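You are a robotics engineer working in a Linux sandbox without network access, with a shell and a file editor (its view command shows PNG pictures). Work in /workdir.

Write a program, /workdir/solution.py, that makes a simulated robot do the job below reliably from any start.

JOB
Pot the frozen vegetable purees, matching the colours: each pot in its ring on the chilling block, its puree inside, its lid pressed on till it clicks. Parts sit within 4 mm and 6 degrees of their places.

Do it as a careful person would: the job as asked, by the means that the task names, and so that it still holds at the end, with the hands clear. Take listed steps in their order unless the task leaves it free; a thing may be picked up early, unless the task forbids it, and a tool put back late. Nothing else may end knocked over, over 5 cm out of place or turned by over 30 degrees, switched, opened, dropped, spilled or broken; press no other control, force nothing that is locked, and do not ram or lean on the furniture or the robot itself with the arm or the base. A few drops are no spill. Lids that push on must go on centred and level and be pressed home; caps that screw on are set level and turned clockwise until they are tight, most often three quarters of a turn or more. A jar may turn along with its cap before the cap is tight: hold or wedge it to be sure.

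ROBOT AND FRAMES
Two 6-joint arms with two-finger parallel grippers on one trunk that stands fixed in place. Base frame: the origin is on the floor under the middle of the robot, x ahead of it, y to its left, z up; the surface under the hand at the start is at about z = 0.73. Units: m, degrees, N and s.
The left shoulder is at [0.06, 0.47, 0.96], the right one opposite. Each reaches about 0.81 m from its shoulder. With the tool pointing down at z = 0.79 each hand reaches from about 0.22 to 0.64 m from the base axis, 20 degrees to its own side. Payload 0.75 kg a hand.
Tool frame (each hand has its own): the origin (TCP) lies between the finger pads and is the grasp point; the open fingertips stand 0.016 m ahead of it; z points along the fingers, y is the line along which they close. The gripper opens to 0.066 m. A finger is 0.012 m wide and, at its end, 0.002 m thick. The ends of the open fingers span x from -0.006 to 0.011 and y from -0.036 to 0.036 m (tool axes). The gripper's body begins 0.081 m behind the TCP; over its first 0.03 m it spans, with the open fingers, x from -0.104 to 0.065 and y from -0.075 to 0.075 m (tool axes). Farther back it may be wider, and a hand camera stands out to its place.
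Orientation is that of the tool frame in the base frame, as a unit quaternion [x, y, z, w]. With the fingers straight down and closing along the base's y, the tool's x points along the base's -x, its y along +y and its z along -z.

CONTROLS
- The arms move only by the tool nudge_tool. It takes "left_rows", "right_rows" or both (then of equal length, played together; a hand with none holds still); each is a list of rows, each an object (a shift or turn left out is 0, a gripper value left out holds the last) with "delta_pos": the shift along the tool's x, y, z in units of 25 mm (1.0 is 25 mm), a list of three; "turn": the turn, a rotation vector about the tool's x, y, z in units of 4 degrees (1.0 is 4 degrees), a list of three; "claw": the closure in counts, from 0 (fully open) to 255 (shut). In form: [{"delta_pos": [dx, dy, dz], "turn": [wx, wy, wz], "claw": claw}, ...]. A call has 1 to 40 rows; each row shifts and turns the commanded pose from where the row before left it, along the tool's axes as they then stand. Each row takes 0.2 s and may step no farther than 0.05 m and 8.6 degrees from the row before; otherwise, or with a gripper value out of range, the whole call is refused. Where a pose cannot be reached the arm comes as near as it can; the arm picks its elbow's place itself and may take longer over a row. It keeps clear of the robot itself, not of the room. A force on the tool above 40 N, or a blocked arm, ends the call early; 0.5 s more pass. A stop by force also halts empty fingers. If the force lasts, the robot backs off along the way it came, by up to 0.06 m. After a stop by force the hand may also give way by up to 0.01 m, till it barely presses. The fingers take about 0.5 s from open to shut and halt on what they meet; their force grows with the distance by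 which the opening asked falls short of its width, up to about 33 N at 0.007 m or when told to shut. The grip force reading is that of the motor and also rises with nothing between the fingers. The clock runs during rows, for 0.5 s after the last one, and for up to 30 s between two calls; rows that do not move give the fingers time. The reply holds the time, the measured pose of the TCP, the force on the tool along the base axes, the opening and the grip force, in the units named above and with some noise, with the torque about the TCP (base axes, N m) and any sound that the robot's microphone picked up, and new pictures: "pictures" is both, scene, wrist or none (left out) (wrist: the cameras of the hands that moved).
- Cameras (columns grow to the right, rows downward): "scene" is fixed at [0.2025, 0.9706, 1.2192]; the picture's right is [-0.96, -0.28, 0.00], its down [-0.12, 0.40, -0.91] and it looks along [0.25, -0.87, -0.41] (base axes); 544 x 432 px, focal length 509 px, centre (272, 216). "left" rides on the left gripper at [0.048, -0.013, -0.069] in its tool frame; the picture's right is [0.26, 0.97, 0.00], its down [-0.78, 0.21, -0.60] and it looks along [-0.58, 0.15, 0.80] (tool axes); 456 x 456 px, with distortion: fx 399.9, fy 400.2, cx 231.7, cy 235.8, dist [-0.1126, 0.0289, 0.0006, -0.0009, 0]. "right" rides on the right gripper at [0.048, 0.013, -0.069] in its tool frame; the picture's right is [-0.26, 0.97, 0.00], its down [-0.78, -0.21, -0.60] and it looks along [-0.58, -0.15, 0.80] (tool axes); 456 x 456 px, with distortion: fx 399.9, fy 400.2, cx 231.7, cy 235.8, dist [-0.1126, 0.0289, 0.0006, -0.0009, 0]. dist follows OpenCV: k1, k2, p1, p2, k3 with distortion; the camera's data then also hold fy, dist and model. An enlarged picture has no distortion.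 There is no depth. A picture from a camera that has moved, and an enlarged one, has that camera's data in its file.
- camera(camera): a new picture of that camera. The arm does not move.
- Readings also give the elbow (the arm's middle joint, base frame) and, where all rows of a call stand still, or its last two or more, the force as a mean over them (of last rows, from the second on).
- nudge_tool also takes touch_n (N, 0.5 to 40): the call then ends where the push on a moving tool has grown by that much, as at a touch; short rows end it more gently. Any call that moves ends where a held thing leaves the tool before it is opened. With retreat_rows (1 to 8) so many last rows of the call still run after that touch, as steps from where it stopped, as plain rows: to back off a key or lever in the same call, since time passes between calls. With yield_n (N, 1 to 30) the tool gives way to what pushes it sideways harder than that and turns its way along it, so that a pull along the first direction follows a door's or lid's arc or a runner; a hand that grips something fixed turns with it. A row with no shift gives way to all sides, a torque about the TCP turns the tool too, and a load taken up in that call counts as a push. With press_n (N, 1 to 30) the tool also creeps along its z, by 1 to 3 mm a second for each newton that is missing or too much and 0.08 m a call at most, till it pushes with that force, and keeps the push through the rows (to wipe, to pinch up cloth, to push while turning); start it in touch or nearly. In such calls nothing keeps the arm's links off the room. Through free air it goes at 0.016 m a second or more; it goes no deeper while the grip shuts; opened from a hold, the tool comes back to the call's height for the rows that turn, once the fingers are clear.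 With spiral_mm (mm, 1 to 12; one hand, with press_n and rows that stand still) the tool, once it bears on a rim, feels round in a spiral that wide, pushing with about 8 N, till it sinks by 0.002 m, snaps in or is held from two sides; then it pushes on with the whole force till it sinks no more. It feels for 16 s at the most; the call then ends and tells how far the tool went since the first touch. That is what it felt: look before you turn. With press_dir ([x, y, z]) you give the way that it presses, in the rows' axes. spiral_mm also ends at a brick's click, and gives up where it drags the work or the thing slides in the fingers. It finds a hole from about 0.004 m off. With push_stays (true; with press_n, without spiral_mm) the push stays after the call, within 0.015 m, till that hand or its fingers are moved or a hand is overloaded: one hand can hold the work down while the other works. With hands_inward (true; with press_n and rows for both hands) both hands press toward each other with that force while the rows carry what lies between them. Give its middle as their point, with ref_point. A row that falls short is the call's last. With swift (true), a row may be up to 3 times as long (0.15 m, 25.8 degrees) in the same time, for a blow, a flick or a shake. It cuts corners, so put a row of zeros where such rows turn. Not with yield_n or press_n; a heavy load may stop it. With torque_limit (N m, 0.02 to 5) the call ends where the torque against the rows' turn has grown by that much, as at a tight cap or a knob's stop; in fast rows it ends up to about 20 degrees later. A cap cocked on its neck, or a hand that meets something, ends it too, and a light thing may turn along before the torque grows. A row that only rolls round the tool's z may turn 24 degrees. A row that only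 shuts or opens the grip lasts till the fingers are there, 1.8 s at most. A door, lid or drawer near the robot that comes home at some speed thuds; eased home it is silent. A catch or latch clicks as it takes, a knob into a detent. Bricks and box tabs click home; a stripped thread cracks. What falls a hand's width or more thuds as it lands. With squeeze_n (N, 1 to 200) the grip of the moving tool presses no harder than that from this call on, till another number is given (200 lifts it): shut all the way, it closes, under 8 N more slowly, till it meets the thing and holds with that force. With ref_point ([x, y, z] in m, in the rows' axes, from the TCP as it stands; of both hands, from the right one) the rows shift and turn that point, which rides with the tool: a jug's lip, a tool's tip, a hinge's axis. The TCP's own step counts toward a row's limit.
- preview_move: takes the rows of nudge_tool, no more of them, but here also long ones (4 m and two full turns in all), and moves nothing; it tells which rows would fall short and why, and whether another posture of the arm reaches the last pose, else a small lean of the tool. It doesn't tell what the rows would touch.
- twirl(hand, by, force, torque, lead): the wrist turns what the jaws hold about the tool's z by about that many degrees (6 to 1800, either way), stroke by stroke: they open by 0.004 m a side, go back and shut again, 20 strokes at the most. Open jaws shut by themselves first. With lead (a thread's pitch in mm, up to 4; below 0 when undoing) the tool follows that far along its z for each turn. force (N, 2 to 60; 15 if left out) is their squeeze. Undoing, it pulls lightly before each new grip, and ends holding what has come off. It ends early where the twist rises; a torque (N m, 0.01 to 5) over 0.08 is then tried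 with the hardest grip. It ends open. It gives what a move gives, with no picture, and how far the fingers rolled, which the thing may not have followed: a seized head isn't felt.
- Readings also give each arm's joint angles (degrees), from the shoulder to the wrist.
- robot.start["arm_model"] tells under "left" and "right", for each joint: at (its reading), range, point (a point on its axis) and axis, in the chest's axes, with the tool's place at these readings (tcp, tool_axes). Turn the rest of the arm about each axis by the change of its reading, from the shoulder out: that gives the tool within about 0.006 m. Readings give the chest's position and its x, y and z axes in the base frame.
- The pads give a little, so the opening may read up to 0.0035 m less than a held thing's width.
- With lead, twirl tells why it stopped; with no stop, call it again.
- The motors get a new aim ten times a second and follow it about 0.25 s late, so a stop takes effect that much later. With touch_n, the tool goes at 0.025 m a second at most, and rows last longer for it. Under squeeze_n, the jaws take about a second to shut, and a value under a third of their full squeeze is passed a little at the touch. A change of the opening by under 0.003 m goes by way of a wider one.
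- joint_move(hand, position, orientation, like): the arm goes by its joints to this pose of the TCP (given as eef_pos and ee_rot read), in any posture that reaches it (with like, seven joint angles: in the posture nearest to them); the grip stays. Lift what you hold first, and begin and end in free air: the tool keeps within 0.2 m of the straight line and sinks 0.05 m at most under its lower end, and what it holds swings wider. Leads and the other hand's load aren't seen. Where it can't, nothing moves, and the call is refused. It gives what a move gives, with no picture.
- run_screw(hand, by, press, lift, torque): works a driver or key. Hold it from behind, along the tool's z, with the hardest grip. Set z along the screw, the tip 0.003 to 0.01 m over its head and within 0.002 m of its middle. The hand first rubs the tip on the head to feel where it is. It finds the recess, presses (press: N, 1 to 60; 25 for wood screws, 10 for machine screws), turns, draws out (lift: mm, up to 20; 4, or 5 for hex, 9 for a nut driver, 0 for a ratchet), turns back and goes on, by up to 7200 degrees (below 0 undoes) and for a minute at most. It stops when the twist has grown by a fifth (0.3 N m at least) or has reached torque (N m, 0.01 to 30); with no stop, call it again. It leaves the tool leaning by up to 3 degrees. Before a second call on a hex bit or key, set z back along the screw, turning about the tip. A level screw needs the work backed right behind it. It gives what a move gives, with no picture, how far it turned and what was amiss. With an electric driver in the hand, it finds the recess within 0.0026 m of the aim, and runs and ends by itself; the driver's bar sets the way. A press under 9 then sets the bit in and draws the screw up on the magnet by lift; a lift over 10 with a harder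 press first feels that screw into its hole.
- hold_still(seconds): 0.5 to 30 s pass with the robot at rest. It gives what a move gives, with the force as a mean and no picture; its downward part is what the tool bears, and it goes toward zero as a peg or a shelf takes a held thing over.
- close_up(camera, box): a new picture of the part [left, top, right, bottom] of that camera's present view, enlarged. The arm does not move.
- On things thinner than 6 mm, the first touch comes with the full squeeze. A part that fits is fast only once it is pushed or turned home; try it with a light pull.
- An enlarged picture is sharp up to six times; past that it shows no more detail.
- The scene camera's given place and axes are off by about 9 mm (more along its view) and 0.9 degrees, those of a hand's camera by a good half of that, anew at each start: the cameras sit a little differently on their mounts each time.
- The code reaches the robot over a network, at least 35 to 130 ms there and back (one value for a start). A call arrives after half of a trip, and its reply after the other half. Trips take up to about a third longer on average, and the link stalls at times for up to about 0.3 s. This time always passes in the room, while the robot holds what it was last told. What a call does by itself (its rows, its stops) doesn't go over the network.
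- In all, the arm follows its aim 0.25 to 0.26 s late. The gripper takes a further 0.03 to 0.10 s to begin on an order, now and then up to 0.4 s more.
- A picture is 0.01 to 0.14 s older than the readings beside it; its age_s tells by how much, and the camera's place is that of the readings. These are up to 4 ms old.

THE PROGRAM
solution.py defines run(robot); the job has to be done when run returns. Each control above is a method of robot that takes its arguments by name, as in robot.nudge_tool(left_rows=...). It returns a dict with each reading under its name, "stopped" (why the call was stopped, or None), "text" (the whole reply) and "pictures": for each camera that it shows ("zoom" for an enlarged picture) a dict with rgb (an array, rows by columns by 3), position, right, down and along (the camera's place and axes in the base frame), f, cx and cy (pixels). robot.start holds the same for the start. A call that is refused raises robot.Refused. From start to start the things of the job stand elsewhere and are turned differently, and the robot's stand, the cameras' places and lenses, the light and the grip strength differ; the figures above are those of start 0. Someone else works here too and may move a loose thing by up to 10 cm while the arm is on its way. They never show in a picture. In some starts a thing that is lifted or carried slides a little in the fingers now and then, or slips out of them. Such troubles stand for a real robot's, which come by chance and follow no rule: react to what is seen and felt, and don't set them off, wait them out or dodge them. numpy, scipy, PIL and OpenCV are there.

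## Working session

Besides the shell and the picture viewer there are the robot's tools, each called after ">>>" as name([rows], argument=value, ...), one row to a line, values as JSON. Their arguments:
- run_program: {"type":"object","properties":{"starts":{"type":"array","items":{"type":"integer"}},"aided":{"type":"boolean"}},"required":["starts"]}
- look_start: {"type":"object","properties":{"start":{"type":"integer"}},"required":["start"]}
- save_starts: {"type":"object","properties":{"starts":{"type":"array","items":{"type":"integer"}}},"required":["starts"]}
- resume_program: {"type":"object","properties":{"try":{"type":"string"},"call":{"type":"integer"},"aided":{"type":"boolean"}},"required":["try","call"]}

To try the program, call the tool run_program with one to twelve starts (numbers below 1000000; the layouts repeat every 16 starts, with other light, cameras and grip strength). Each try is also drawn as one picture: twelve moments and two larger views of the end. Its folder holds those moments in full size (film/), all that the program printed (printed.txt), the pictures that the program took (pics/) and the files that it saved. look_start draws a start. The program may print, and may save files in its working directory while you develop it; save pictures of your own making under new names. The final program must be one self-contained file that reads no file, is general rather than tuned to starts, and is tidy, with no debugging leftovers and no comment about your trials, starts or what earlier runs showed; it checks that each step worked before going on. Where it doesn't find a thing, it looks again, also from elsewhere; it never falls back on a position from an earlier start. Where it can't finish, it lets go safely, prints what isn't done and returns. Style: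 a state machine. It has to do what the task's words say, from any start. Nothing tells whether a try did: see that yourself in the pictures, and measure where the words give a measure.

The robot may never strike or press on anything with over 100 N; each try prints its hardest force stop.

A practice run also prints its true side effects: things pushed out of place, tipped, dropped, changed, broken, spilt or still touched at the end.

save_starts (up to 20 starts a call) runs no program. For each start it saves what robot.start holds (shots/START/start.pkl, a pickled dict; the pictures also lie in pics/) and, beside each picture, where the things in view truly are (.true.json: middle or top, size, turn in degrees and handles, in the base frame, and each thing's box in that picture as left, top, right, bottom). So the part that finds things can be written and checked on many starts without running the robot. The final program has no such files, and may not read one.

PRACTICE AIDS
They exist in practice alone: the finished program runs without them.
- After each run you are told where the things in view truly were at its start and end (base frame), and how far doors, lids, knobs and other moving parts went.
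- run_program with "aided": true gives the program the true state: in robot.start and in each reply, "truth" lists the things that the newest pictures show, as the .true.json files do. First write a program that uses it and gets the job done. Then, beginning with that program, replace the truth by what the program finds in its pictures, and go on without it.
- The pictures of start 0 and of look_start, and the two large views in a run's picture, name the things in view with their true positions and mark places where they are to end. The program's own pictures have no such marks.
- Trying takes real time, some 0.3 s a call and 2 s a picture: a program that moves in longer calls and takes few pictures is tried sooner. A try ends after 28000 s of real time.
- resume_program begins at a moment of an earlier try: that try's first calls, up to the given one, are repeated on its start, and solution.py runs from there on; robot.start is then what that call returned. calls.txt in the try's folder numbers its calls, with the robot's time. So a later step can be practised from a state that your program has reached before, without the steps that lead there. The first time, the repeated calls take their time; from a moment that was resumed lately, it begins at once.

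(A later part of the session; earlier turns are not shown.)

```bash
cd /workdir; cat src/d_hand.py src/e_bench.py
```

```text
# ---------------------------------------------------------------- one arm

class Trouble(Exception):
    """A step did not work out; the job looks at the scene again before it goes on."""


def reading_of(reply, side):
    return np.array(reply[f"{side}_eef_pos"], float), Rotation.from_quat(reply[f"{side}_ee_rot"]).as_matrix()


def camera_pose(picture):
    axes = np.column_stack([picture["right"], picture["down"], picture["along"]])
    return np.array(picture["position"], float), Rotation.from_matrix(axes).as_matrix()


def claw_for(opening):
    return int(np.clip(round(255 * (1 - opening / FULL_OPENING)), 0, 255))


class Hand:
    """One arm with its gripper and camera. Poses going in and out are true poses.

    Friction lets each joint rest anywhere in a band around its command. The hand keeps track of the
    command and of both ends of each band, and leads every joint by the end it is moving toward.
    """
    ROW_SHIFT, ROW_TURN = 0.045, 8.0 * DEG
    LEARNING = np.array([0.2, 0.6, 0.4, 0.0, 0.0, 0.0])
    SHOULDER_STOP = 69.8 * DEG
    DRAW_IN = np.array([0.0, -1.0, 2.1, 0.0, -1.1, 0.0])  # eases the shoulder off its stop, keeping the hand's height
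    COMPLIANCE = np.array([0.3, 0.3, 0.33, 0.5, 0.35, 0.5]) * DEG  # per newton metre
    TAKE_UP = np.array([0.6, 0.35, 0.0, 0.15, 0.15, 0.0]) * DEG  # the most friction that one inch takes up
    STUCK_BELOW = np.array([0.025, 0.025, 0.04, 0.2, 0.1, 0.3]) * DEG

    def __init__(self, robot, side, calibration):
        self.robot, self.side, self.calibration = robot, side, calibration
        self.outward = 1.0 if side == "left" else -1.0
        self.reply = robot.start
        picture = robot.start["pictures"][side]
        self.lens = Lens(picture)
        (position, tool), (eye, axes) = self.reading, camera_pose(picture)
        self.mount = self.given_mount = tool.T @ (eye - position), tool.T @ axes
        self.command = self.reading
        self.band_shift = np.zeros((2, 6))
        self.heard = ""

    @property
    def reading(self):
        return reading_of(self.reply, self.side)

    @property
    def pose(self):
        return self.calibration.true_pose(self.side, self.reading)

    @property
    def joints(self):
        return inverse(self.side, self.reading)

    @property
    def opening(self):
        return float(self.reply[f"{self.side}_opening"])

    def joints_for(self, pose, rounds=3):
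        return inverse(self.side, self.calibration.reading_for(self.side, pose, rounds))

    def miss(self, pose, point=FINGER_CORNER):
        """How far a point that rides with the tool is from where this pose would put it."""
        position, tool = self.pose
        return position + tool @ point - pose[0] - pose[1] @ point

    def band(self, q):
        """Joint angle minus command, for joints that are rising (first row) and falling (second row)."""
        reach = flat_distance(forward(self.side, q)[0], SHOULDERS[self.side])
        return np.array([[-0.28, 0.9 * reach, 0.0, -0.25, -0.1, -0.4],
                         [0.28, 3.3 * reach, 1.1, 0.25, 0.3, 0.4]]) * DEG + self.band_shift

    def view(self, picture):
        eye, axes = camera_pose(picture)
        tool = axes @ self.given_mount[1].T
        reading = eye - tool @ self.given_mount[0], tool
        return View(picture["rgb"], self.lens, self.mount, self.side, reading,
                    self.calibration.true_pose(self.side, reading), self.opening)

    def picture(self):
        return self.robot.camera(camera=self.side)["pictures"][self.side]

    def look(self):
        return self.view(self.picture())

    def send(self, rows):
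        for first in range(0, len(rows), 40):
            self.reply = self.robot.nudge_tool(**{f"{self.side}_rows": rows[first:first + 40]})
            self.heard += str(self.reply.get("heard", ""))
            if self.reply["stopped"]:
                self.recentre()
                raise Trouble(self.reply["stopped"])

    def recentre(self):
        """Takes the command to be wherever it would hold the arm as it stands."""
        q = self.joints
        self.command = forward(self.side, q - self.band(q).mean(axis=0))
        self.band_shift[:] = 0

    def rows_through(self, commands):
        rows = []
        for q in commands:
            position, tool = forward(self.side, q)
            shift, turn = position - self.command[0], rotation_vector(self.command[1].T @ tool)
            count = int(max(np.linalg.norm(shift) / self.ROW_SHIFT, np.linalg.norm(turn) / self.ROW_TURN)) + 1
            for k in range(count):
                axes = self.command[1] @ rotation(turn * k / count)
                rows.append({"delta_pos": (axes.T @ shift / count / 0.025).tolist(),
                             "turn": (turn / count / (4 * DEG)).tolist()})
            self.command = position, tool
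        return rows

    def follow(self, path, opening=None, learn=True):
        """Takes the joints through a list of angles, leading each by its friction."""
        reached, command = self.joints, inverse(self.side, self.command)
        heading, run = np.zeros(6), np.zeros(6)
        commands = []
        for q in path:
            q = q + max(q[1] - self.SHOULDER_STOP, 0) * self.DRAW_IN
            moves = np.abs(q - reached) > self.STUCK_BELOW
            now = np.where(moves, np.sign(q - reached), heading)
            run = np.where(now == heading, run, 0) + moves * np.abs(q - reached)
            heading, reached = now, np.where(moves, q, reached)
            rising, falling = self.band(q)
            command = np.where(moves, q - np.where(heading > 0, rising, falling), command)
            commands.append(command)
        rows = self.rows_through(commands) + [{}]
        if opening is not None:
            rows[0]["claw"] = claw_for(opening)
        self.send(rows)
        if learn:
            q = self.joints
            lag, band = q - command, self.band(q)
            for end, direction in enumerate((1, -1)):
                slid = (heading == direction) & (run > 0.5 * DEG)
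                self.band_shift[end] += self.LEARNING * slid * np.clip(lag - band[end], -DEG, DEG)

    def swing_path(self, goal, bow):
        """Joint angles that swing the hand about the shoulder, drawn in by `bow` on the way and never dipping."""
        def spread_out(q):
            _, points, (tcp, _) = chain(self.side, q)
            wrist = points[3] - SHOULDERS[self.side]
            return np.array([q[0], np.hypot(wrist[0], wrist[1]), wrist[2], q[3], q[1] + q[2] + q[4], q[5], tcp[2]])

        def gather(t):
            waist, out, up, roll, pitch, turn, tcp_z = a + (b - a) * t
            out = max(out - 2 * bow * np.sqrt(max(t * (1 - t), 0)), min(out, 0.2))
            for _ in range(2):
                shoulder, elbow = arm_angles(out, up)
                q = np.array([waist, shoulder, elbow, roll, max(pitch - shoulder - elbow, least_pitch), turn])
                up += tcp_z - forward(self.side, q)[0][2]
            return q

        a, b, least_pitch = spread_out(self.joints), spread_out(goal), min(self.joints[4], goal[4])
        count = int(np.max(np.abs(b - a) / [3.5 * DEG, 0.03, 0.03, 6 * DEG, 5 * DEG, 6 * DEG, 0.03]) + bow / 0.02) + 3
        return [gather(t) for t in eased(count)]

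    def travel(self, pose, opening=None):
        """A long move through free air that keeps the hand and its load off the instruction card and the wall."""
        def room(q):
            pose = forward(self.side, q)
            hull = hull_at(pose)
            return min(card_distance(hull).min(), card_distance(pose[0]) - 0.035, wall_distance(hull).min() + 0.015)

        goal = self.joints_for(pose)
        enough = min(0.03, room(self.joints), room(goal)) - 0.003
        paths = [self.swing_path(goal, bow) for bow in (0.0, 0.03, 0.06, 0.09, 0.12)]
        self.follow(max(paths, key=lambda path: min(enough, *map(room, path))), opening)
        if np.linalg.norm(self.miss(pose)) > 0.02:
            raise Trouble("the arm fell short")

    def glide(self, pose, step=0.015, opening=None, learn=True):
        """A straight move, by about `step` a row."""
        start, end = self.reading, self.calibration.reading_for(self.side, pose)
        shift, turn = end[0] - start[0], rotation_vector(end[1] @ start[1].T)
        count = int(max(np.linalg.norm(shift) / step, np.linalg.norm(turn) / (4 * DEG))) + 2
        path = [inverse(self.side, (start[0] + t * shift, rotation(t * turn) @ start[1])) for t in eased(count)]
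        self.follow(path, opening, learn)

    def inch(self, miss):
        """Takes back a small miss with the joints that unsettle the arm least; it can sink, but not rise."""
        q, command = self.joints, inverse(self.side, self.command)
        sinks = miss[2] > 0.002
        share = np.array([1.0, sinks, 0.0, 0.5, 1.5, 0.0])
        turn = -0.8 * share * (np.linalg.pinv(jacobian(self.side, q)[:2 + sinks] * share, 0.03) @ miss[:2 + sinks])
        way, size = np.sign(turn) * (np.abs(turn) > self.STUCK_BELOW / 2), np.abs(turn)
        wanted = way * (q + turn - np.where(way > 0, *self.band(q)) - command)
        self.send(self.rows_through([command + way * np.clip(wanted, 0.6 * size, size + self.TAKE_UP)]) + [{}])

    def line_up(self, pose, tolerance, point=FINGER_CORNER, leeway=0.0035):
        """Brings a point that rides with the tool over its place, and within `leeway` of its height."""
        for step in range(20):
            miss = self.miss(pose, point)
            if np.linalg.norm(miss[:2]) < tolerance * (1 + max(step - 7, 0) / 12) and abs(miss[2]) < leeway:
                note("  steps", step)
                return
            if miss[2] < -leeway or miss[2] > 0.012 or np.linalg.norm(miss[:2]) > 0.006 or step % 8 == 7:
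                self.glide(raised(pose, leeway), 0.012)
            else:
                self.inch(miss)
        raise Trouble("the hand would not line up")

    def lower(self, pose, point=FINGER_CORNER):
        """Goes gently down to a pose that something may keep it from; returns how far above it the hand stays."""
        if self.miss(pose, point)[2] > 0.014:
            self.glide(raised(pose, 0.002), 0.008, learn=False)
        for _ in range(4):
            miss = self.miss(pose, point)
            if miss[2] < 0.0025 and np.linalg.norm(miss[:2]) < 0.0035:
                break
            self.inch(miss)
        return self.miss(pose, point)[2]

    def bear_down(self, force):
        """Winds the joints up so that the tool, which is in touch, presses straight down with about this force."""
        q = self.joints
        start = inverse(self.side, self.command)
        end = q - self.band(q).mean(axis=0) - self.COMPLIANCE * jacobian(self.side, q)[2] * force
        self.send(self.rows_through([start + (end - start) * t for t in (0.4, 0.7, 1.0)]) + [{}])

    def jump(self, pose):
        """A move by the robot's own joint motion, after which the command is known exactly."""
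        reading = self.calibration.reading_for(self.side, pose)
        q = inverse(self.side, reading) / DEG
        like = [-self.outward * q[0], q[1], 0.0, q[2], -self.outward * q[3], q[4], -self.outward * q[5]]
        self.reply = self.robot.joint_move(hand=self.side, position=reading[0].tolist(), like=[float(a) for a in like],
                                           orientation=Rotation.from_matrix(reading[1]).as_quat().tolist())
        self.command = reading
        self.band_shift[:] = 0

    def set_fingers(self, opening):
        self.send([{"claw": claw_for(opening)}, {}])

    def grips(self, shape):
        return abs(self.opening - (2 * shape.radius - 0.0015)) < 0.005


def eased(count):
    """Shares of a move done after each of `count` rows, with a gentle start and end."""
    t = np.arange(1, count + 1) / count
    return t - 0.7 * np.sin(2 * np.pi * t) / (2 * np.pi)


# ---------------------------------------------------------------- what is known of the table

def name_of(shape, colour):
    return f"{colour} {shape.name}"


class Bench:
    """The block with its coloured rings, the parts seated on it, and the loose parts."""

    def __init__(self, calibration):
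        self.calibration = calibration
        self.rings = {}      # colour: centre in the block's axes
        self.seated = {}     # name: part in the block's axes
        self.loose = {}      # name: part
        self.last_seen = {}  # name: place

    @property
    def block_pose(self):
        x, y, yaw = self.calibration.block
        return np.array([x, y, 0.0]), about_z(yaw)

    def block_distance(self, points):
        position, axes = self.block_pose
        return box_distance((points - position) @ axes, 0.0, BLOCK_HALF)

    def parts(self):
        return [*self.loose.values(), *(part.moved(self.block_pose) for part in self.seated.values())]

    def goal(self, shape, colour, foot_z):
        """A part over its ring or, if that holds its pot already, over the pot."""
        pot = self.seated.get(name_of(POT, colour))
        x, y, _ = pot.middle if pot else self.rings[colour]
        z = foot_z + (np.clip(pot.foot[2] - POT.seat_z, -0.002, 0.002) if pot else 0.0)
        return Part(shape, np.array([x, y, z + shape.height / 2]), colour=colour).moved(self.block_pose)

    def note(self, part):
        self.loose[part.name] = part if part.tilt > 4.5 * DEG else replace(part, axis=UP)
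        self.last_seen[part.name] = part.middle

    def seat(self, part):
        self.loose.pop(part.name, None)
        self.seated[part.name] = part.relative_to(self.block_pose)
        self.last_seen[part.name] = part.middle

    def track_block(self, view, hidden=(), start=None):
        """Refines the calibration by the rings in a picture. False if they are not where they should be."""
        bare = view.without(part.body(0.002) for part in [*self.parts(), *hidden])
        expected, spread = self.calibration.expect(view.side, view.reading)
        fit = fit_block(bare, expected, spread, (8, 5, 3, 2, 2), start if start is None else np.r_[expected[:6], start])
        if fit.seen["rings"] < 0.06:
            return start is None
        surprise = (fit.values - expected) @ np.linalg.solve(spread, fit.values - expected)
        note("  block", fit.seen["rings"], fit.support["rings"], surprise)
        if fit.support["rings"] < 0.6 or surprise > 150:
            return False
        self.calibration.absorb(view.side, view.reading, fit.values, fit.spread)
        view.set_pose(self.calibration.true_pose(view.side, view.reading))
        return True

    def find_block(self, view, anew, least=0.6):
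        """Looks for the block anywhere in a picture. False if it does not show well."""
        guess, score = spot_block(view)
        if score < least:
            return False
        yaw = self.calibration.block[2]
        guess[2] = yaw + (guess[2] - yaw + np.pi / 2) % np.pi - np.pi / 2
        if anew:
            self.calibration.release_block(guess)
        return self.track_block(view, start=guess)

    def read_rings(self, views):
        band = circle((RING_OUTER + RING_INNER) / 2)
        costs = []
        for centre in RING_CENTRES:
            samples = [view.colours(on_block(self.calibration.block, centre + band)) for view in views]
            costs.append(np.mean([colour_costs(colours) for colours in samples if len(colours) > 20], axis=0))
        self.rings = {COLOURS[colour]: RING_CENTRES[ring] for ring, colour in zip(*linear_sum_assignment(costs))}

    def on_table(self, place):
        return self.block_distance(place) > 0 and card_distance(np.r_[place[:2], TABLE_Z]) > -0.01

    def update(self, views):
        """Notes the loose parts that these pictures show, and returns their names."""
        things = one_each([s for view in views for s in spot_parts(view, (TABLE_Z + BOARD_Z) / 2, self.on_table)])
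        seen = []
        for shape in SHAPES:
            mine = [s for s in things if s.part.shape is shape]
            colours = [colour for colour in COLOURS if name_of(shape, colour) not in self.seated]
            costs = np.array([[self.doubt(s, colour) for colour in colours] for s in mine]).reshape(len(mine), len(colours))
            for row, column in zip(*linear_sum_assignment(np.minimum(costs, 12))):
                if costs[row, column] < 12:
                    part = replace(mine[row].part, colour=colours[column])
                    self.note(part)
                    seen.append(part.name)
        return seen

    def refind(self, view, guess, within):
        """Notes a loose part afresh if it shows near the guess, in its colour."""
        sighting = find_part(view, guess, within, least=0.62)
        if sighting is None:
            return False
        colours = skin(view, sighting.part)
        if len(colours) < 30 or colour_costs(colours)[COLOURS.index(guess.colour)] > 6:
            return False
        self.note(sighting.part)
        return True

    def doubt(self, sighting, colour):
        """How much speaks against a sighting being the part of this colour."""
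        known = self.loose.get(name_of(sighting.part.shape, colour))
        elsewhere = known is not None and flat_distance(known.middle, sighting.part.middle) > 0.025
        return sighting.costs[COLOURS.index(colour)] + (8 + 8 * elsewhere) * max(0.9 - sighting.merit, 0) + 6 * elsewhere

    def confirm(self, view, shape, colour):
        """The part as a slanting view shows it in its seat, or None if it does not sit there."""
        seat = self.goal(shape, colour, shape.seat_z)
        if shape is PUREE:
            pot = find_part(view, replace(self.goal(POT, colour, POT.seat_z), shape=FILLED_POT), 0.005,
                            may_tip=False, least=0.45)
            if pot is None:
                return None
            self.seat(replace(pot.part, shape=POT))
            note("  pot again", pot.part.middle, pot.quality)
            seat = self.goal(shape, colour, shape.seat_z)
            plan = Plan(view, seat.top[2], seat.top, 0.035)
            peaks = [(flat_distance(place, seat.top), score) for place, score in plan.peaks(plan.circles(shape.mark[0]), 0.2, 0.002)]
            note("puree", pot.quality, np.array(peaks[:2]))
            return seat if any(distance < 0.005 and score > 0.5 for distance, score in peaks) else None
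        sighting = find_part(view, seat, 0.008)
        if sighting is None:
            return None
        part = sighting.part
        note("confirm", part.name, (part.middle - seat.middle) * 1000, part.tilt / DEG, sighting.quality)
        seated = flat_distance(part.middle, seat.middle) < 0.004 and abs(part.middle[2] - seat.middle[2]) < 0.005
        return part if seated and part.tilt < 6 * DEG else None
```

```bash
cd /workdir; cat src/f_plan.py; cat dev/rec.py; cat dev/x_lid.py
```

```text
# ---------------------------------------------------------------- choosing poses

LEANS = np.r_[10:38:4, 38:52:2] * DEG
TURNS = np.outer((1, -1), np.r_[4:20:4, 22:180:10]).ravel() * DEG  # of a hand's heading from its arm's


def headings(hand, place):
    return bearing(hand.side, place) + TURNS


def hold_at(part, lean, height):
    """A part in the axes of a tool that leans so and has the corner of its fingertips at a height on the part."""
    tool = leaning(0.0, lean)
    return replace(part, middle=FINGER_CORNER + tool.T @ [0.0015, 0, part.shape.height / 2 - height], axis=tool.T @ UP)


def hand_pose(hold, part, heading):
    """The pose of a hand with this heading at which what it holds coincides with `part`."""
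    level = leaning(heading, 0.0)
    tool = swing(UP, part.axis) @ swing(level @ hold.axis, UP) @ level
    return part.middle - tool @ hold.middle, tool


def strain(q):
    """How awkward a posture is: near 0 if it is comfortable, infinite if the arm cannot take it."""
    waist, shoulder, elbow, roll, pitch, turn = np.abs(q[0]) / DEG, *(q[1:3] / DEG), *(np.abs(q[3:]) / DEG)
    if not (waist < 110 and -60 < shoulder < 70.8 and 26 < elbow < 165 and roll < 160 and 9 < pitch < 115 and turn < 168):
        return np.inf
    excess = np.array([(shoulder - 63) / 4, (55 - elbow) / 15, (elbow - 140) / 20, (28 - pitch) / 10,
                       (roll - 80) / 50, (turn - 155) / 12])
    return float(np.sum(np.maximum(excess, 0) ** 2))


@dataclass
class Move:
    """One hand's carrying of a part to its seat or, for want of reach, to a spot on the table."""
    cost: float
    hand: Hand = None
    hold: Part = None
    heading: float = 0.0
    goal: Part = None
    to_seat: bool = True


class Planner:
    """Rates the hands' poses by posture and by the room around them, apart from the named parts.

    Poses like the shunned ones, at which something has gone wrong, cost extra.
    """

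    def __init__(self, bench, ignoring=(), shunned=()):
        self.bench, self.shunned = bench, shunned
        self.others = [part for part in bench.parts() if part.name not in ignoring]
        self.columns = np.array([[*part.middle[:2], part.shape.radius + 0.004 + np.sin(part.tilt) * part.shape.height / 2,
                                  max(part.body()[:, 2].max(), ground_under(part.middle) + part.shape.height)]
                                 for part in self.others]).reshape(-1, 4)
        self.tables = {}

    def crowding(self, pose):
        points, room = hull_at(pose), HAND_HULL[:, 3]
        x, y, z = points.T
        at_x, at_y, radius, top = self.columns.T[:, :, None]
        gaps = np.vstack([z - TABLE_Z, card_distance(points), wall_distance(points), np.maximum(x - PLATFORM_X, z - PLATFORM_Z),
                          np.maximum(self.bench.block_distance(points) - 0.002, z - BLOCK_Z),
                          np.maximum(np.hypot(x - at_x, y - at_y) - radius, z - top)])
        boards = np.array([np.maximum(box_distance(points, *board) - 0.004, z - BOARD_Z) for board in BOARDS])
        slack, board_slack = (((g - room) / (0.001 + 0.5 * room)).min(axis=1) for g in (gaps, boards))
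        return np.inf if slack.min() < -1 else 3 * (np.exp(-slack).sum() + np.exp(-np.maximum(board_slack, -0.7)).sum())

    def height_error(self, part):
        """How much higher a loose part must truly stand than it was measured, to rest on the table or a board."""
        if self.bench.block_distance(part.middle) < part.shape.radius:
            return 0.0
        lowest = part.body()[:, 2].min()
        return (BOARD_Z if part.tilt < 1e-3 and lowest > (TABLE_Z + BOARD_Z) / 2 else TABLE_Z) - lowest

    def rate(self, hand, pose, height_error=0.0):
        """The cost of a pose, and its joint angles."""
        q = inverse(hand.side, pose)
        if q[2] < ELBOW_BEND + 1e-3:
            return np.inf, q
        cost = self.crowding(raised(pose, height_error))
        if cost < np.inf:
            q = hand.joints_for(pose, rounds=1)
            cost += sum(2.0 for position, tool in self.shunned
                        if np.linalg.norm(position - pose[0]) < 0.08 and np.trace(tool.T @ pose[1]) > 2.85)
        return cost + strain(q), q

    def easiest(self, hand, poses, near):
        """Of some poses, each with a cost of its own, the best for an arm that comes from joint angles `near`."""
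        rated = [(self.rate(hand, pose), own, k) for k, (pose, own) in enumerate(poses)]
        return min((cost + own + 0.5 * np.abs(q - near).sum(), k) for (cost, q), own, k in rated)

    def best_heading(self, hand, hold, part):
        options = headings(hand, part.middle)
        cost, k = self.easiest(hand, [(hand_pose(hold, part, heading), 0.0) for heading in options], hand.joints)
        return cost, options[k]

    def viewpoint(self, hand, target, eye_z, near=None):
        """Cost and pose of a look at a place, slanting enough to show how a part there leans."""
        poses = []
        for lean, heading in product((42, 34, 26), headings(hand, target)):
            tool = leaning(heading, lean * DEG)
            ray = tool @ hand.mount[1] @ [0.0, -0.2, 1.0]
            poses.append(((target + ray * (eye_z - target[2]) / ray[2] - tool @ hand.mount[0], tool), (42 - lean) / 6))
        cost, k = self.easiest(hand, poses, hand.joints if near is None else near)
        return cost, poses[k][0]

    def table(self, hand, part):
        """Cost and last joint angle of holding a part where it is, by lean and heading."""
        if (hand, part) not in self.tables:
            holds, error = [hold_at(part, lean, part.shape.grip_height) for lean in LEANS], self.height_error(part)
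            rated = [[self.rate(hand, hand_pose(hold, part, heading), error) for heading in headings(hand, part.middle)]
                     for hold in holds]
            self.tables[hand, part] = np.array([[(cost, q[5]) for cost, q in row] for row in rated]).transpose(2, 0, 1)
        return self.tables[hand, part]

    def leg(self, hand, part, goal):
        """The best way for one hand to carry a part to a goal."""
        (pick, pick_turn), (place, place_turn) = self.table(hand, part), self.table(hand, goal)
        pick = pick + 0.3 * (pick_turn * hand.outward > 0) + 0.5 * ((LEANS[:, None] - 26 * DEG) / (14 * DEG)) ** 2
        total = pick[:, :, None] + place[:, None, :] + 0.08 * (pick_turn[:, :, None] - place_turn[:, None, :]) ** 2
        lean, heading, _ = np.unravel_index(total.argmin(), total.shape)
        return Move(total.min(), hand, hold_at(part, LEANS[lean], part.shape.grip_height), headings(hand, part.middle)[heading], goal)

    def free_spots(self, part):
        """The part as it would stand at the roomiest flat places between the arms."""
        spots = []
        for x, y in product(np.arange(0.27, 0.66, 0.015), np.arange(-0.30, 0.301, 0.015)):
            place = np.array([x, y, TABLE_Z])
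            to_boards = min(box_distance(place, *board) for board in BOARDS)
            to_parts = min((flat_distance(place, other.middle) - other.shape.radius for other in self.others), default=1.0)
            room = min(abs(to_boards) - 0.004, self.bench.block_distance(place), card_distance(place), to_parts - 0.005)
            if room > part.shape.radius + 0.016:
                place[2] = ground_under(place) + part.shape.height / 2
                spots.append((min(room, 0.075) - 0.1 * abs(y) - 0.03 * x, replace(part, middle=place, axis=UP)))
        chosen = []
        for _, spot in sorted(spots, key=lambda item: -item[0]):
            if len(chosen) < 10 and all(flat_distance(spot.middle, other.middle) > 0.055 for other in chosen):
                chosen.append(spot)
        return chosen

    def sketch(self, hands, part, seat):
        """A first idea of which hand takes a part, and how."""
        direct = min((self.leg(hand, part, seat) for hand in hands), key=lambda move: move.cost)
        return direct if direct.cost < 6 else min((self.leg(hand, part, part) for hand in hands), key=lambda move: move.cost)

    def plan(self, hand, hands, part, seat, directly=True):
        """The first move, by one hand, of the best way to seat a part; its cost is infinite if there is none."""
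        best = self.leg(hand, part, seat) if directly else Move(np.inf)
        to_beat = best.cost
        for spot in self.free_spots(part) if to_beat > 6 else ():
            first = self.leg(hand, part, spot)
            if 4 + first.cost < to_beat:
                total = 4 + first.cost + min(self.leg(second, spot, seat).cost for second in hands)
                if total < to_beat:
                    best, to_beat = replace(first, to_seat=False), total
        return best
"""development only: records every call of a try"""
import pickle, traceback, time, glob, os
class Rec:
    def __init__(s,robot):
        s._r=robot;s.start=robot.start;s.Refused=robot.Refused;s.n=-1;s.file=open('log.pkl','wb');s.add('start',{},robot.start)
    def add(s,*e): s.n+=1;pickle.dump(e,s.file);s.file.flush()
    def __getattr__(s,name):
        f=getattr(s._r,name)
        def g(**k):
            try: r=f(**k)
            except s.Refused as e: s.add(name,k,str(e));raise
            s.add(name,k,r);return r
        return g
def plain(job):
    P=lambda p:(p.shape.name,p.middle,p.axis,p.colour);b=job.bench
    return dict(cal=(job.calibration.state,job.calibration.spread),rings=b.rings,last_seen=dict(b.last_seen),
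        seated={k:P(p) for k,p in b.seated.items()},loose={k:P(p) for k,p in b.loose.items()},hand=job.hand and job.hand.side,
        hands={h.side:(h.mount,h.command,h.band_shift.copy(),{k:v for k,v in h.reply.items() if k not in('pictures','truth')}) for h in job.hands})
def restore(robot):
    """the Job as it was at the moment from which this try is resumed"""
    for f in sorted(glob.glob('/workdir/snaps/*.pkl'),reverse=True):
        run=os.path.basename(f)[:-4]
        for n,(t,pos,d) in pickle.load(open(f,'rb')).items():
            if abs(t-robot.start['time'])<2.5 and np.allclose(pos,np.r_[robot.start['left_eef_pos'],robot.start['right_eef_pos']],atol=0.0015): break
        else: continue
        break
    else: raise SystemExit('no snapshot at %r'%({k:robot.start.get(k) for k in ('time','left_eef_pos','right_eef_pos')},))
    note('resumed',run,n);now=robot.start;robot.start=d['start'];job=Job(robot);robot.start=now
    S={s.name:s for s in SHAPES};P=lambda p:Part(S[p[0]],*p[1:]);b=job.bench
    job.calibration.state,job.calibration.spread=d['cal'];b.rings,b.last_seen=d['rings'],d['last_seen']
    b.seated={k:P(p) for k,p in d['seated'].items()};b.loose={k:P(p) for k,p in d['loose'].items()}
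    for h in job.hands:
        h.mount,h.command,h.band_shift,h.reply=d['hands'][h.side]
        if h.side==d['hand']: job.hand=h
    job.survey=lambda:State.CHOOSE
    return job
def keep(job,store,n,start):
    reply=max((h.reply for h in job.hands),key=lambda r:r['time'])
    store[n]=(reply['time'],np.r_[reply['left_eef_pos'],reply['right_eef_pos']],dict(plain(job),start=start))
def recorded(fn):
    def run(robot):
        import builtins
        r=Rec(robot);REC[:]=[r];t=time.time();pr=builtins.print
        builtins.print=lambda *a,**k:note("!!!",*a)
        store={};choose=Job.choose;name=os.path.basename(os.getcwd());start=[robot.start]
        def kept(job):
            keep(job,store,r.n,start[0]);pickle.dump(store,open('/workdir/snaps/%s.pkl'%name,'wb'));return choose(job)
        if robot.start['time']<1: Job.choose=kept
        try: fn(r) if robot.start['time']<1 else restore(r).run()
        except Exception: note('!!! crash',traceback.format_exc());raise
        finally:
            builtins.print=pr
            print(([l for l in open('notes.txt') if '!!!' in l] or [''])[-1].strip(),'| real %.0f s, cpu %.0f s, calls %d'%(time.time()-t,time.process_time(),r.n))
    return run
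def note(*a):
    f=lambda x:(np.array2string(x,precision=3 if np.abs(x).max(initial=0)<1 else 1,suppress_small=True,max_line_width=200).replace('\n','') if isinstance(x,np.ndarray) else '%.2f'%x if isinstance(x,float) else str(x))
    open('notes.txt','a').write('[%d] '%REC[0].n+' '.join(map(f,a))+'\n')
REC=[]

OFFS=[(0,0),(0.002,0),(-0.002,0),(0,0.002),(0.0015,-0.0015),(-0.003,0.001)]
old_set_down=Job.set_down
def tr(reply,name):
    c,k=name.split();n={'pot':f'{c} freezer pot','lid':f'{c} pot lid'}[k]
    return [(t['centre'],t['tilt']) for t in reply.get('truth',[]) if t['name']==n]
def set_down(self):
    hand,shape,move=self.hand,self.shape,self.move
    if shape is not LID or not move.to_seat: return old_set_down(self)
    off=about_z(move.heading)@np.r_[OFFS[COLOURS.index(self.colour)],0]
    def pose_at(z): return raised(hand_pose(self.held,self.bench.goal(shape,self.colour,z),move.heading),1.0,off)
    def aim():
        view=self.check_hold();self.check_block(view,[self.held.moved(view.pose)])
    R=about_z(move.heading).T
    self.calibration.loosen_block();aim();hand.glide(pose_at(.792));aim();hand.heard=""
    hand.line_up(pose_at(.784),.001,self.held.foot)
    note("lined",R@off*1000,R@hand.miss(pose_at(.78),self.held.foot)*1000,hand.reply[f"{hand.side}_force"])
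    t0=hand.reply['time']
    hand.reply=self.robot.nudge_tool(**{f"{hand.side}_rows":[{},{}]},press_n=14,spiral_mm=5,press_dir=(hand.pose[1].T@-UP).tolist(),pictures='wrist')
    hand.heard+=str(hand.reply.get('heard',''))
    note("spiral",R@(hand.miss(pose_at(.78),self.held.foot)+off)*1000,hand.reply[f"{hand.side}_force"],hand.heard,hand.reply['time']-t0,hand.reply['stopped'],'|',hand.reply['text'].split('\n')[0],tr(hand.reply,self.name),tr(hand.reply,self.colour+' pot'))
    self.held=None;hand.set_fingers(FULL_OPENING);hand.recentre();hand.glide(raised(hand.pose,.06),learn=False);hand.jump(raised(hand.pose,.01))
    view=self.look_at_seat(LID);part=self.bench.confirm(view,LID,self.colour)
    self.bench.seat(self.bench.goal(LID,self.colour,LID.seat_z))
    return State.CHOOSE
Job.set_down=set_down
Job.inspect=lambda self:State.DONE
```

```bash
cd /workdir; cat src/g_job.py
```

```text
# ---------------------------------------------------------------- the job

class State(Enum):
    SURVEY = auto()
    CHOOSE = auto()
    SEARCH = auto()
    APPROACH = auto()
    GRASP = auto()
    CARRY = auto()
    SET_DOWN = auto()
    VERIFY = auto()
    PRESS = auto()
    RECOVER = auto()
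    FIND_BLOCK = auto()
    INSPECT = auto()
    DONE = auto()


class OutOfSight(Trouble):
    """No hand can take its camera to a place."""


# Places of the hand for looking over the table: distance from the shoulder and outward bearing in degrees.
SURVEY_STATIONS = ((0.34, 12), (0.58, 7), (0.62, -3), (0.62, -18), (0.62, -38), (0.62, -62), (0.34, -20))
SEARCH_PLACES = [np.array([x, y, BOARD_Z]) for x in (0.27, 0.43, 0.59, 0.74) for y in np.arange(-0.54, 0.55, 0.18)
                 if card_distance(np.array([x, y, TABLE_Z])) > 0]
CARRY_Z = 0.812    # of a carried part's underside
LOOK_Z = 0.96      # of the camera for a close look
MOST_SETBACKS = 9  # for any one part


class Job:
    """The state machine. Each state's method does one step, checks it, and returns the next state."""

    def __init__(self, robot):
        self.robot = robot
        self.calibration = Calibration()
        self.bench = Bench(self.calibration)
        self.hands = [Hand(robot, side, self.calibration) for side in SHOULDERS]
        self.hand = None    # the one at work; the other is parked
        self.shape, self.colour = None, None  # of the part in work
        self.move = None
        self.origin = None  # the part in work as it stood
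        self.held = None    # the same in tool axes, while the hand holds it
        self.snags = 0      # setbacks since it was taken
        self.block_misses = 0
        self.nudged = set()  # colours of the pots that may have shifted since they were measured
        self.setbacks = Counter()
        self.blocked = {}    # name: how many parts were seated when no hand could take it
        self.shunned = defaultdict(list)  # name: poses of the hand at which something went wrong

    @property
    def name(self):
        return name_of(self.shape, self.colour) if self.shape else "survey"

    def run(self):
        state = State.SURVEY
        while state is not State.DONE and sum(self.setbacks.values()) < 8 * MOST_SETBACKS:
            try:
                state = getattr(self, state.name.lower())()
            except (Trouble, self.robot.Refused) as trouble:
                print(f"{self.name}, {state.name.lower()}: {trouble}")
                self.setbacks[self.name] += 1
                state = State.RECOVER
        self.finish()

    # ---- helpers

    def planner(self):
        return Planner(self.bench, (self.name, name_of(POT, self.colour)), self.shunned[self.name])

    @staticmethod
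    def station(hand, distance, azimuth, z=1.06):
        angle = azimuth * DEG * hand.outward
        position = SHOULDERS[hand.side] * [1, 1, 0] + [distance * np.cos(angle), distance * np.sin(angle), z]
        return position, leaning(angle + 20 * DEG * hand.outward, 34 * DEG)

    def use(self, hand):
        """Parks the other hand, if that one was at work."""
        if self.hand not in (None, hand):
            self.hand.travel(self.station(self.hand, *SURVEY_STATIONS[0]))
        self.hand = hand

    def observe(self, target, eye_z=LOOK_Z, hands=None, near=None):
        """Takes the handiest camera over a place and returns its view."""
        planner = Planner(self.bench, shunned=self.shunned[self.name])
        options = [(*planner.viewpoint(hand, target, eye_z, near), hand) for hand in hands or self.hands]
        cost, pose, hand = min(options, key=lambda option: option[0] + 3 * (option[2] is not self.hand))
        if cost == np.inf:
            raise OutOfSight("no hand can look there")
        self.use(hand)
        hand.travel(pose, None if self.held else FULL_OPENING)
        return hand.look()

    def check_block(self, view, hidden=()):
        self.block_misses = 0 if self.bench.track_block(view, hidden) else self.block_misses + 1
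        if self.block_misses:
            raise Trouble("the block is not where it was")

    def check_hold(self):
        """Measures how the part sits in the fingers; returns the view."""
        if not self.hand.grips(self.shape):
            raise Trouble("the part has left the fingers")
        view = self.hand.look()
        sighting = find_part(view, self.held.moved(view.pose), 0.015, may_tip=self.shape is POT, least=0.45)
        if sighting is None:
            raise Trouble("the part does not show between the fingers")
        hold = sighting.part.relative_to(view.pose)
        note("  hold", (hold.middle - self.held.middle) * 1000, angle_between(hold.axis, self.held.axis) / DEG, sighting.quality)
        self.held = hold if self.shape is POT else replace(hold, axis=self.held.axis)
        return view

    def let_go(self):
        """Lowers what the hand holds until it rests on something, and opens the fingers."""
        hand = self.hand
        lowest = raised(hand.pose, TABLE_Z - self.held.moved(hand.pose).foot[2])
        for gap in np.r_[hand.miss(lowest)[2] - 0.01:0:-0.01, 0]:
            if hand.lower(raised(lowest, gap)) > 0.005:
                break
        self.release()

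    def release(self):
        self.bench.last_seen[self.name], self.held = self.held.moved(self.hand.pose).middle, None
        self.hand.set_fingers(FULL_OPENING)
        self.hand.glide(raised(self.hand.pose, 0.06))

    # ---- states

    def survey(self):
        """Looks over the table with each hand, finding its camera's mount, the block and the parts."""
        again = self.setbacks["survey"]
        self.calibration.forget()
        for hand in self.hands:
            hand.jump(self.station(hand, *SURVEY_STATIONS[0]))
        self.hand, shots = None, []
        for hand in self.hands:
            self.use(hand)
            pictures = []
            for distance, azimuth in SURVEY_STATIONS:
                hand.travel(self.station(hand, distance - 0.02 * again, azimuth - 5 * again), FULL_OPENING)
                pictures.append(hand.picture())
            hand.mount, support = locate_camera([hand.view(picture) for picture in pictures], hand.given_mount)
            if support < 0.7:
                raise Trouble("the fingers do not show clearly")
            if not any([self.bench.find_block(hand.view(picture), not self.calibration.block.any()) for picture in pictures]):
                raise Trouble("the block does not show")
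            for eye_z, turn in ((1.04, 15), (0.97, 70), (0.92, 25)):
                middle = on_block(self.calibration.block, np.zeros(3))
                near = inverse(hand.side, (middle, leaning(bearing(hand.side, middle) + turn * DEG * hand.outward, 0.7)))
                hand.travel(Planner(self.bench).viewpoint(hand, middle, eye_z, near)[1])
                pictures.append(hand.picture())
                self.check_block(hand.view(pictures[-1]))
            shots += [(hand, picture) for picture in pictures]
        views = [hand.view(picture) for hand, picture in shots]
        self.bench.read_rings(views)
        self.bench.update(views)
        note("survey", self.calibration.block, len(self.bench.loose))
        return State.CHOOSE

    def choose(self):
        """Picks the next part in the card's order: the pots, then the purees, then the lids."""
        for (stage, self.shape), self.colour in product(enumerate(SHAPES), COLOURS):
            ready = stage == 0 or name_of(SHAPES[stage - 1], self.colour) in self.bench.seated
            waits = self.blocked.get(self.name) == len(self.bench.seated) or self.setbacks[self.name] >= MOST_SETBACKS
            if ready and not waits and self.name not in self.bench.seated:
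                return State.APPROACH if self.name in self.bench.loose else State.SEARCH
        return State.INSPECT

    def search(self):
        """Looks for a missing part, first around where it was last seen, then all over the table."""
        last = self.bench.last_seen.get(self.name)
        places = list(SEARCH_PLACES)
        place = places.pop(0) if last is None else np.r_[last[:2], BOARD_Z]
        while True:
            with suppress(OutOfSight):
                if self.name in self.bench.update([self.observe(place, 1.06 - 0.03 * (self.setbacks[self.name] % 3))]):
                    return State.CHOOSE
            if not places:
                self.setbacks[self.name] += 3
                raise Trouble("it is nowhere to be seen")
            anchor = place if last is None else (place + 2 * last) / 3
            place = places.pop(int(np.argmin([flat_distance(other, anchor) for other in places])))

    def approach(self):
        """Looks closely at the part and its neighbours, and plans its move by what shows."""
        part = self.bench.loose[self.name]
        on_pot = self.shape is LID and self.bench.block_distance(part.middle) < 0
        if self.shape is LID and self.colour in self.nudged and not on_pot:
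            self.nudged.remove(self.colour)
            self.bench.confirm(self.look_at_seat(PUREE), PUREE, self.colour)
        seat = self.bench.goal(self.shape, self.colour, self.shape.release_z)
        idea = self.planner().sketch(self.hands, part, seat)
        if idea.cost < np.inf:
            view = self.observe(part.top, hands=[idea.hand], near=idea.hand.joints_for(hand_pose(idea.hold, part, idea.heading)))
        else:
            view = self.observe(part.top)
        if self.name not in self.bench.update([view]) and not self.bench.refind(view, part, 0.015):
            del self.bench.loose[self.name]
            raise Trouble("it is not where it was")
        self.origin, planner = self.bench.loose[self.name], self.planner()
        self.move = planner.plan(self.hand, self.hands, self.origin, seat, directly=not on_pot)
        if self.move.cost < np.inf:
            note("plan", self.name, self.origin.middle, (self.origin.middle - part.middle) * 1000, "tilt", self.origin.tilt / DEG, self.hand.side, self.move.cost,
                 "lean", angle_between(self.move.hold.axis, -UP) / DEG, self.move.heading / DEG, self.move.to_seat or self.move.goal.middle)
            return State.GRASP
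        if planner.sketch([hand for hand in self.hands if hand is not self.hand], self.origin, seat).cost < np.inf:
            raise Trouble("this hand cannot take it")
        self.blocked[self.name] = len(self.bench.seated)
        note("!!! blocked", self.name, self.origin.middle)
        return State.CHOOSE

    def grasp(self):
        hand, move, shape = self.hand, self.move, self.shape
        hand.travel(raised(hand_pose(move.hold, self.origin, move.heading), 0.06, self.origin.axis))
        sighting = find_part(hand.look(), self.origin, 0.012, may_tip=False)
        if sighting is None:
            raise Trouble("it does not show under the hand")
        note("  hover", (sighting.part.middle - self.origin.middle) * 1000, sighting.quality)
        self.origin = sighting.part
        pose = hand_pose(move.hold, self.origin, move.heading)
        hand.line_up(raised(pose, shape.height - shape.grip_height + 0.008, self.origin.axis), 0.002)
        if hand.lower(pose) > 0.004:
            raise Trouble("the fingers met something on the way down")
        note("  down", hand.miss(pose) * 1000, hand.joints / DEG)
        hold = self.origin.relative_to(hand.pose)
        hand.set_fingers(0.0)
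        if not hand.grips(shape):
            raise Trouble("the fingers did not close on it")
        self.held, self.snags = replace(hold, middle=hold.middle * [1, 0, 1], axis=unit(hold.axis * [1, 0, 1])), 0
        del self.bench.loose[self.name]
        hand.glide(raised(pose, max(CARRY_Z - self.origin.foot[2], 0.03)))
        self.check_hold()
        return State.CARRY

    def carry(self):
        if self.move.to_seat:
            self.move.goal = self.bench.goal(self.shape, self.colour, self.shape.release_z)
        cost, self.move.heading = self.planner().best_heading(self.hand, self.held, self.move.goal)
        if cost == np.inf:
            raise Trouble("it cannot be set down as it is held")
        self.hand.travel(raised(hand_pose(self.held, self.move.goal, self.move.heading), CARRY_Z - self.move.goal.foot[2]))
        return State.SET_DOWN

    def set_down(self):
        """Lowers the part into its seat or onto its spot, aiming by fresh pictures, and lets go.

        A lid is let go just over the rim, so that the arm's scatter cannot cock it.
        """
        hand, shape, move = self.hand, self.shape, self.move

        def pose_at(foot_z):
            goal = self.bench.goal(shape, self.colour, foot_z) if move.to_seat else move.goal
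            return raised(hand_pose(self.held, goal, move.heading), 0.0 if move.to_seat else foot_z - goal.foot[2])

        def aim():
            view = self.check_hold()
            if move.to_seat:
                self.check_block(view, [self.held.moved(view.pose)])

        entry_z, release_z = (shape.entry_z, shape.release_z) if move.to_seat else (move.goal.foot[2],) * 2
        self.calibration.loosen_block()
        aim()
        hand.glide(pose_at(entry_z + 0.012))
        aim()
        hand.heard = ""
        hand.line_up(pose_at(entry_z + 0.004), shape.tolerance if move.to_seat else 0.003, self.held.foot)
        note("lined", hand.miss(pose_at(entry_z + 0.004), self.held.foot) * 1000, hand.joints / DEG)
        for foot_z in sorted({max(entry_z - 0.007, release_z), release_z}, reverse=True) if release_z <= entry_z else ():
            short = hand.lower(pose_at(foot_z), self.held.foot)
            note("lower", hand.miss(pose_at(foot_z), self.held.foot) * 1000, hand.reply[f"{hand.side}_force"])
            if short > (0.0045 if move.to_seat else 0.015):
                raise Trouble("it does not go down all the way")
        if not move.to_seat:
            self.bench.note(move.goal)
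        self.release()
        return State.VERIFY if move.to_seat else State.CHOOSE

    def look_at_seat(self, shape):
        seat = self.bench.goal(shape, self.colour, shape.seat_z)
        view = self.observe(seat.top)
        self.check_block(view, [seat])
        return view

    def verify(self):
        """Checks by a slanting look, or by two, that the part sits where it belongs."""
        for _ in range(2):
            view = self.look_at_seat(self.shape)
            part = self.bench.confirm(view, self.shape, self.colour)
            if part is not None:
                self.bench.seat(part)
                return State.PRESS if self.shape is LID else State.CHOOSE
            self.shunned[self.name].append(self.hand.pose)
        self.nudged.add(self.colour)
        self.bench.refind(view, self.bench.goal(self.shape, self.colour, self.shape.entry_z - 0.005), 0.03)
        raise Trouble("it does not sit in its place")

    def press(self):
        """Presses on the middle of the lid with shut fingertips, harder and harder, until it clicks."""
        hand, lid = self.hand, self.bench.goal(LID, self.colour, LID.seat_z)
        self.bench.note(self.bench.seated.pop(self.name).moved(self.bench.block_pose))
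        self.nudged.add(self.colour)
        poses = [(hand_pose(hold_at(lid, lean, LID.height + 0.001), lid, heading), lean / (20 * DEG))
                 for lean, heading in product(LEANS, headings(hand, lid.middle))]
        pose = poses[self.planner().easiest(hand, poses, hand.joints)[1]][0]
        hand.travel(raised(pose, 0.04), 0.0)
        hand.line_up(raised(pose, 0.007), 0.002)
        hand.lower(raised(pose, -0.002))
        for force in (14, 20, 26, 31, 35):
            hand.bear_down(force)
            note("press", force, hand.miss(pose) * 1000, hand.reply[f"{hand.side}_force"], hand.heard)
            if "snap" in hand.heard:
                self.bench.seat(lid)
                break
        hand.glide(raised(pose, 0.06))
        if self.name not in self.bench.seated:
            raise Trouble("it did not click")
        return State.CHOOSE

    def recover(self):
        """Gets the hand out of the work and decides how to go on."""
        if self.shape is None:
            return State.SURVEY if self.setbacks["survey"] < 5 else State.DONE
        hand, self.snags = self.hand, self.snags + 1
        self.shunned[self.name].append(hand.pose)
        if self.held is not None and not hand.grips(self.shape):
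            self.held, self.bench.last_seen[self.name] = None, hand.pose[0]
        if self.held is not None and self.snags > 6:
            self.let_go()
        hand.glide(raised(hand.pose, max(0.86 - hand.pose[0][2], 0.01)), opening=None if self.held else FULL_OPENING)
        hand.jump(raised(hand.pose, 0.01))
        if self.block_misses > 1:
            return State.FIND_BLOCK
        if self.held is None:
            return State.CHOOSE
        if self.snags > 3:
            self.move = replace(self.move, goal=self.origin, to_seat=False)
        return State.CARRY

    def find_block(self):
        """Looks for the block from high above, first where it stood and then around that place."""
        middle = on_block(self.calibration.block, np.zeros(3))
        for place in middle + np.vstack([np.zeros(3), circle(0.07, count=5)]):
            with suppress(OutOfSight):
                if self.bench.find_block(self.observe(place, 1.08, [self.hand]), anew=True, least=0.4):
                    self.block_misses = 0
                    return State.CARRY if self.held else State.CHOOSE
        raise Trouble("the block does not show")

    def inspect(self):
        """Looks once more at each lid, and strikes off any that three looks do not show in its place."""
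        self.shape, view = LID, None
        for self.colour in COLOURS:
            looks = 0
            while self.name in self.bench.seated and not (view and self.bench.confirm(view, LID, self.colour)):
                if looks == 3:
                    del self.bench.seated[self.name]
                    self.setbacks[self.name] = MOST_SETBACKS
                    break
                view, looks = self.look_at_seat(LID), looks + 1
                self.shunned[self.name].append(self.hand.pose)
        return State.DONE

    def finish(self):
        """Lets go of anything held, parks the hand and tells what is not done."""
        with suppress(Trouble, self.robot.Refused):
            if self.held:
                self.let_go()
        with suppress(Trouble, self.robot.Refused):
            self.use(None)
        undone = [name_of(shape, colour) for shape, colour in product(SHAPES, COLOURS)
                  if name_of(shape, colour) not in self.bench.seated]
        print("Not done: " + ", ".join(undone) if undone else "All six pots are filled and their lids have clicked.")


def run(robot):
    Job(robot).run()
```

View /workdir/start0/pics/000_scene.png

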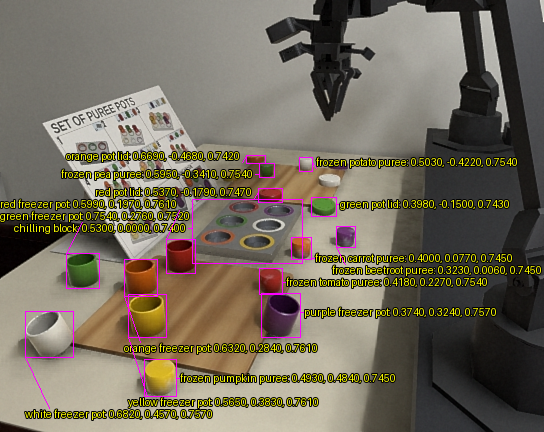

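```bash
cd /workdir; ls runs; for r in runs/014*; do echo == $r; grep '!!!' $r/notes.txt | cut -c1-160; done; cat runs/015_start8/notes.txt | grep -E "spiral|lined" | cut -c1-420
```

```text
002_start1
003_start0
004_start0
005_start2
005_start4
005_start8
006_start0
007_start0
008_start1
008_start2
008_start3
008_start4
008_start5
008_start6
008_start7
008_start8
009_start8
010_start8
011_start4
012_start4
013_start4
013_start8
014_start0
014_start4
014_start7
014_start8
015_start8
== runs/014_start0
[113] !!! green pot, set_down: it does not go down all the way
[150] !!! orange pot, set_down: it does not go down all the way
[182] !!! purple pot, set_down: it does not go down all the way
[194] !!! purple pot, set_down: it does not go down all the way
[208] !!! purple pot, set_down: it does not go down all the way
[274] !!! yellow pot, set_down: it does not go down all the way
[287] !!! yellow pot, set_down: it does not go down all the way
[347] !!! red puree, verify: the block is not where it was
[405] !!! red puree, search: it is nowhere to be seen
[463] !!! red puree, search: it is nowhere to be seen
[527] !!! purple puree, grasp: the part has left the fingers
[564] !!! white puree, grasp: the fingers met something on the way down
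[641] !!! green lid, verify: it does not sit in its place
[686] !!! green lid, verify: it does not sit in its place
[780] !!! orange lid, set_down: stopped in row 3 (left hand): the held thing left the tool; the commanded pose is now the measured one
[797] !!! orange lid, grasp: the fingers met something on the way down
[825] !!! orange lid, verify: it does not sit in its place
[873] !!! orange lid, verify: it does not sit in its place
[920] !!! orange lid, verify: it does not sit in its place
[972] !!! orange lid, verify: it does not sit in its place
[1015] !!! orange lid, verify: it does not sit in its place
[1067] !!! orange lid, verify: it does not sit in its place
[1128] !!! orange lid, verify: it does not sit in its place
[1187] !!! white lid, verify: it does not sit in its place
[1203] !!! white lid, carry: it cannot be set down as it is held
[1205] !!! white lid, carry: it cannot be set down as it is held
[1207] !!! white lid, carry: it cannot be set down as it is held
[1209] !!! white lid, carry: it cannot be set down as it is held
[1235] !!! white lid, set_down: the hand would not line up
[1336] !!! Not done: red puree, red lid, orange lid
== runs/014_start4
[49] !!! red pot, grasp: it does not show under the hand
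[53] !!! red pot, approach: it is not where it was
[295] !!! green puree, verify: it does not sit in its place
[354] !!! green puree, search: it is nowhere to be seen
[412] !!! green puree, search: it is nowhere to be seen
[652] !!! purple lid, verify: it does not sit in its place
[781] !!! Not done: green puree, green lid
== runs/014_start7
[39] !!! survey, survey: the block is not where it was
[78] !!! survey, survey: the block is not where it was
[117] !!! survey, survey: the block is not where it was
[495] !!! red lid, verify: it does not sit in its place
[640] !!! orange lid, verify: it does not sit in its place
[646] !!! orange lid, grasp: it does not show under the hand
[653] !!! orange lid, grasp: it does not show under the hand
[665] !!! orange lid, grasp: the fingers did not close on it
[672] !!! orange lid, grasp: it does not show under the hand
[679] !!! orange lid, grasp: it does not show under the hand
[686] !!! orange lid, grasp: it does not show under the hand
[693] !!! orange lid, grasp: it does not show under the hand
[709] !!! orange lid, set_down: the part does not show between the fingers
[713] !!! orange lid, set_down: the part does not show between the fingers
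[717] !!! orange lid, set_down: the part does not show between the fingers
[721] !!! orange lid, set_down: the part does not show between the fingers
[725] !!! orange lid, set_down: the part does not show between the fingers
[729] !!! orange lid, set_down: the part does not show between the fingers
[733] !!! orange lid, set_down: the part does not show between the fingers
[776] !!! purple lid, verify: it does not sit in its place
[880] !!! yellow lid, verify: it does not sit in its place
[939] !!! yellow lid, verify: it does not sit in its place
[974] !!! yellow lid, grasp: the fingers met something on the way down
[999] !!! yellow lid, verify: it does not sit in its place
[1050] !!! yellow lid, verify: it does not sit in its place
[1106] !!! yellow lid, verify: it does not sit in its place
[1154] !!! yellow lid, verify: it does not sit in its place
[1212] !!! yellow lid, verify: it does not sit in its place
[1272] !!! Not done: orange lid
== runs/014_start8
[18] !!! survey, survey: the block is not where it was
[57] !!! survey, survey: the block is not where it was
[129] !!! green pot, grasp: it does not show under the hand
[134] !!! green pot, approach: it is not where it was
[263] !!! yellow pot, set_down: it does not go down all the way
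[453] !!! green lid, approach: it is not where it was
[498] !!! orange lid, approach: it is not where it was
[656] !!! All six pots are filled and their lids have clicked.
[15] lined [0. 0. 0.] [0.1 0.2 5.1] [-0.9, 1.0, 1.2]
[16] spiral [  3.9   2.4 -12.4] [3.0, -0.8, 2.8] snap 3.20 stopped in row 2 (left hand): it sank and bears again, or is held from two sides; the commanded pose is now the measured one | time: 779.6 [([0.393, 0.07, 0.776], 0)] [([0.393, 0.07, 0.758], 0)]
[53] lined [2. 0. 0.] [ 0.7 -0.6  4.2] [-4.6, -3.7, 0.3]
[54] spiral [ -1.2   0.1 -13.9] [-1.8, -0.3, 2.1] snap 16.20 stopped in row 2 (right hand): it sank and bears again, or is held from two sides; the commanded pose is now the measured one | time: 870.0 [([0.408, -0.01, 0.776], 0)] [([0.408, -0.01, 0.758], 0)]
[120] lined [-2.  0.  0.] [-0.2 -0.3  4.9] [0.3, -0.1, 1.3]
[121] spiral [  0.9  -1.1 -13.8] [-0.8, -1.3, 3.2] snap 3.80 stopped in row 2 (right hand): it sank and bears again, or is held from two sides; the commanded pose is now the measured one | time: 1005.6 [([0.419, -0.088, 0.776], 2)] [([0.419, -0.089, 0.759], 2)]
[142] lined [0. 2. 0.] [0.6 0.4 5.1] [-0.6, -2.1, 2.3]
[143] spiral [ -0.3  -0.5 -14. ] [-0.5, -0.5, 1.8] snap 12.60 stopped in row 2 (right hand): it sank and bears again, or is held from two sides; the commanded pose is now the measured one | time: 1045.8 [] [([0.477, 0.084, 0.758], 0)]
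[163] lined [ 1.5 -1.5  0. ] [ 0.3 -0.8  6.5] [-5.7, -5.1, 1.2]
[164] spiral [ 9.3 -1.3 -9.5] [-2.8, -0.8, 2.3]  17.20 stopped in row 2 (right hand): it sank and bears again, or is held from two sides; the commanded pose is now the measured one | time: 1094.4 [] [([0.489, 0.002, 0.758], 0)]
[185] lined [-3.  1.  0.] [-0.9  0.1  4.1] [0.2, -0.7, 2.6]
[186] spiral [  1.7  -1.8 -13.6] [0.1, -0.5, 3.0] snap 3.90 stopped in row 2 (right hand): it sank and bears again, or is held from two sides; the commanded pose is now the measured one | time: 1128.1 [] [([0.503, -0.076, 0.758], 0)]
```

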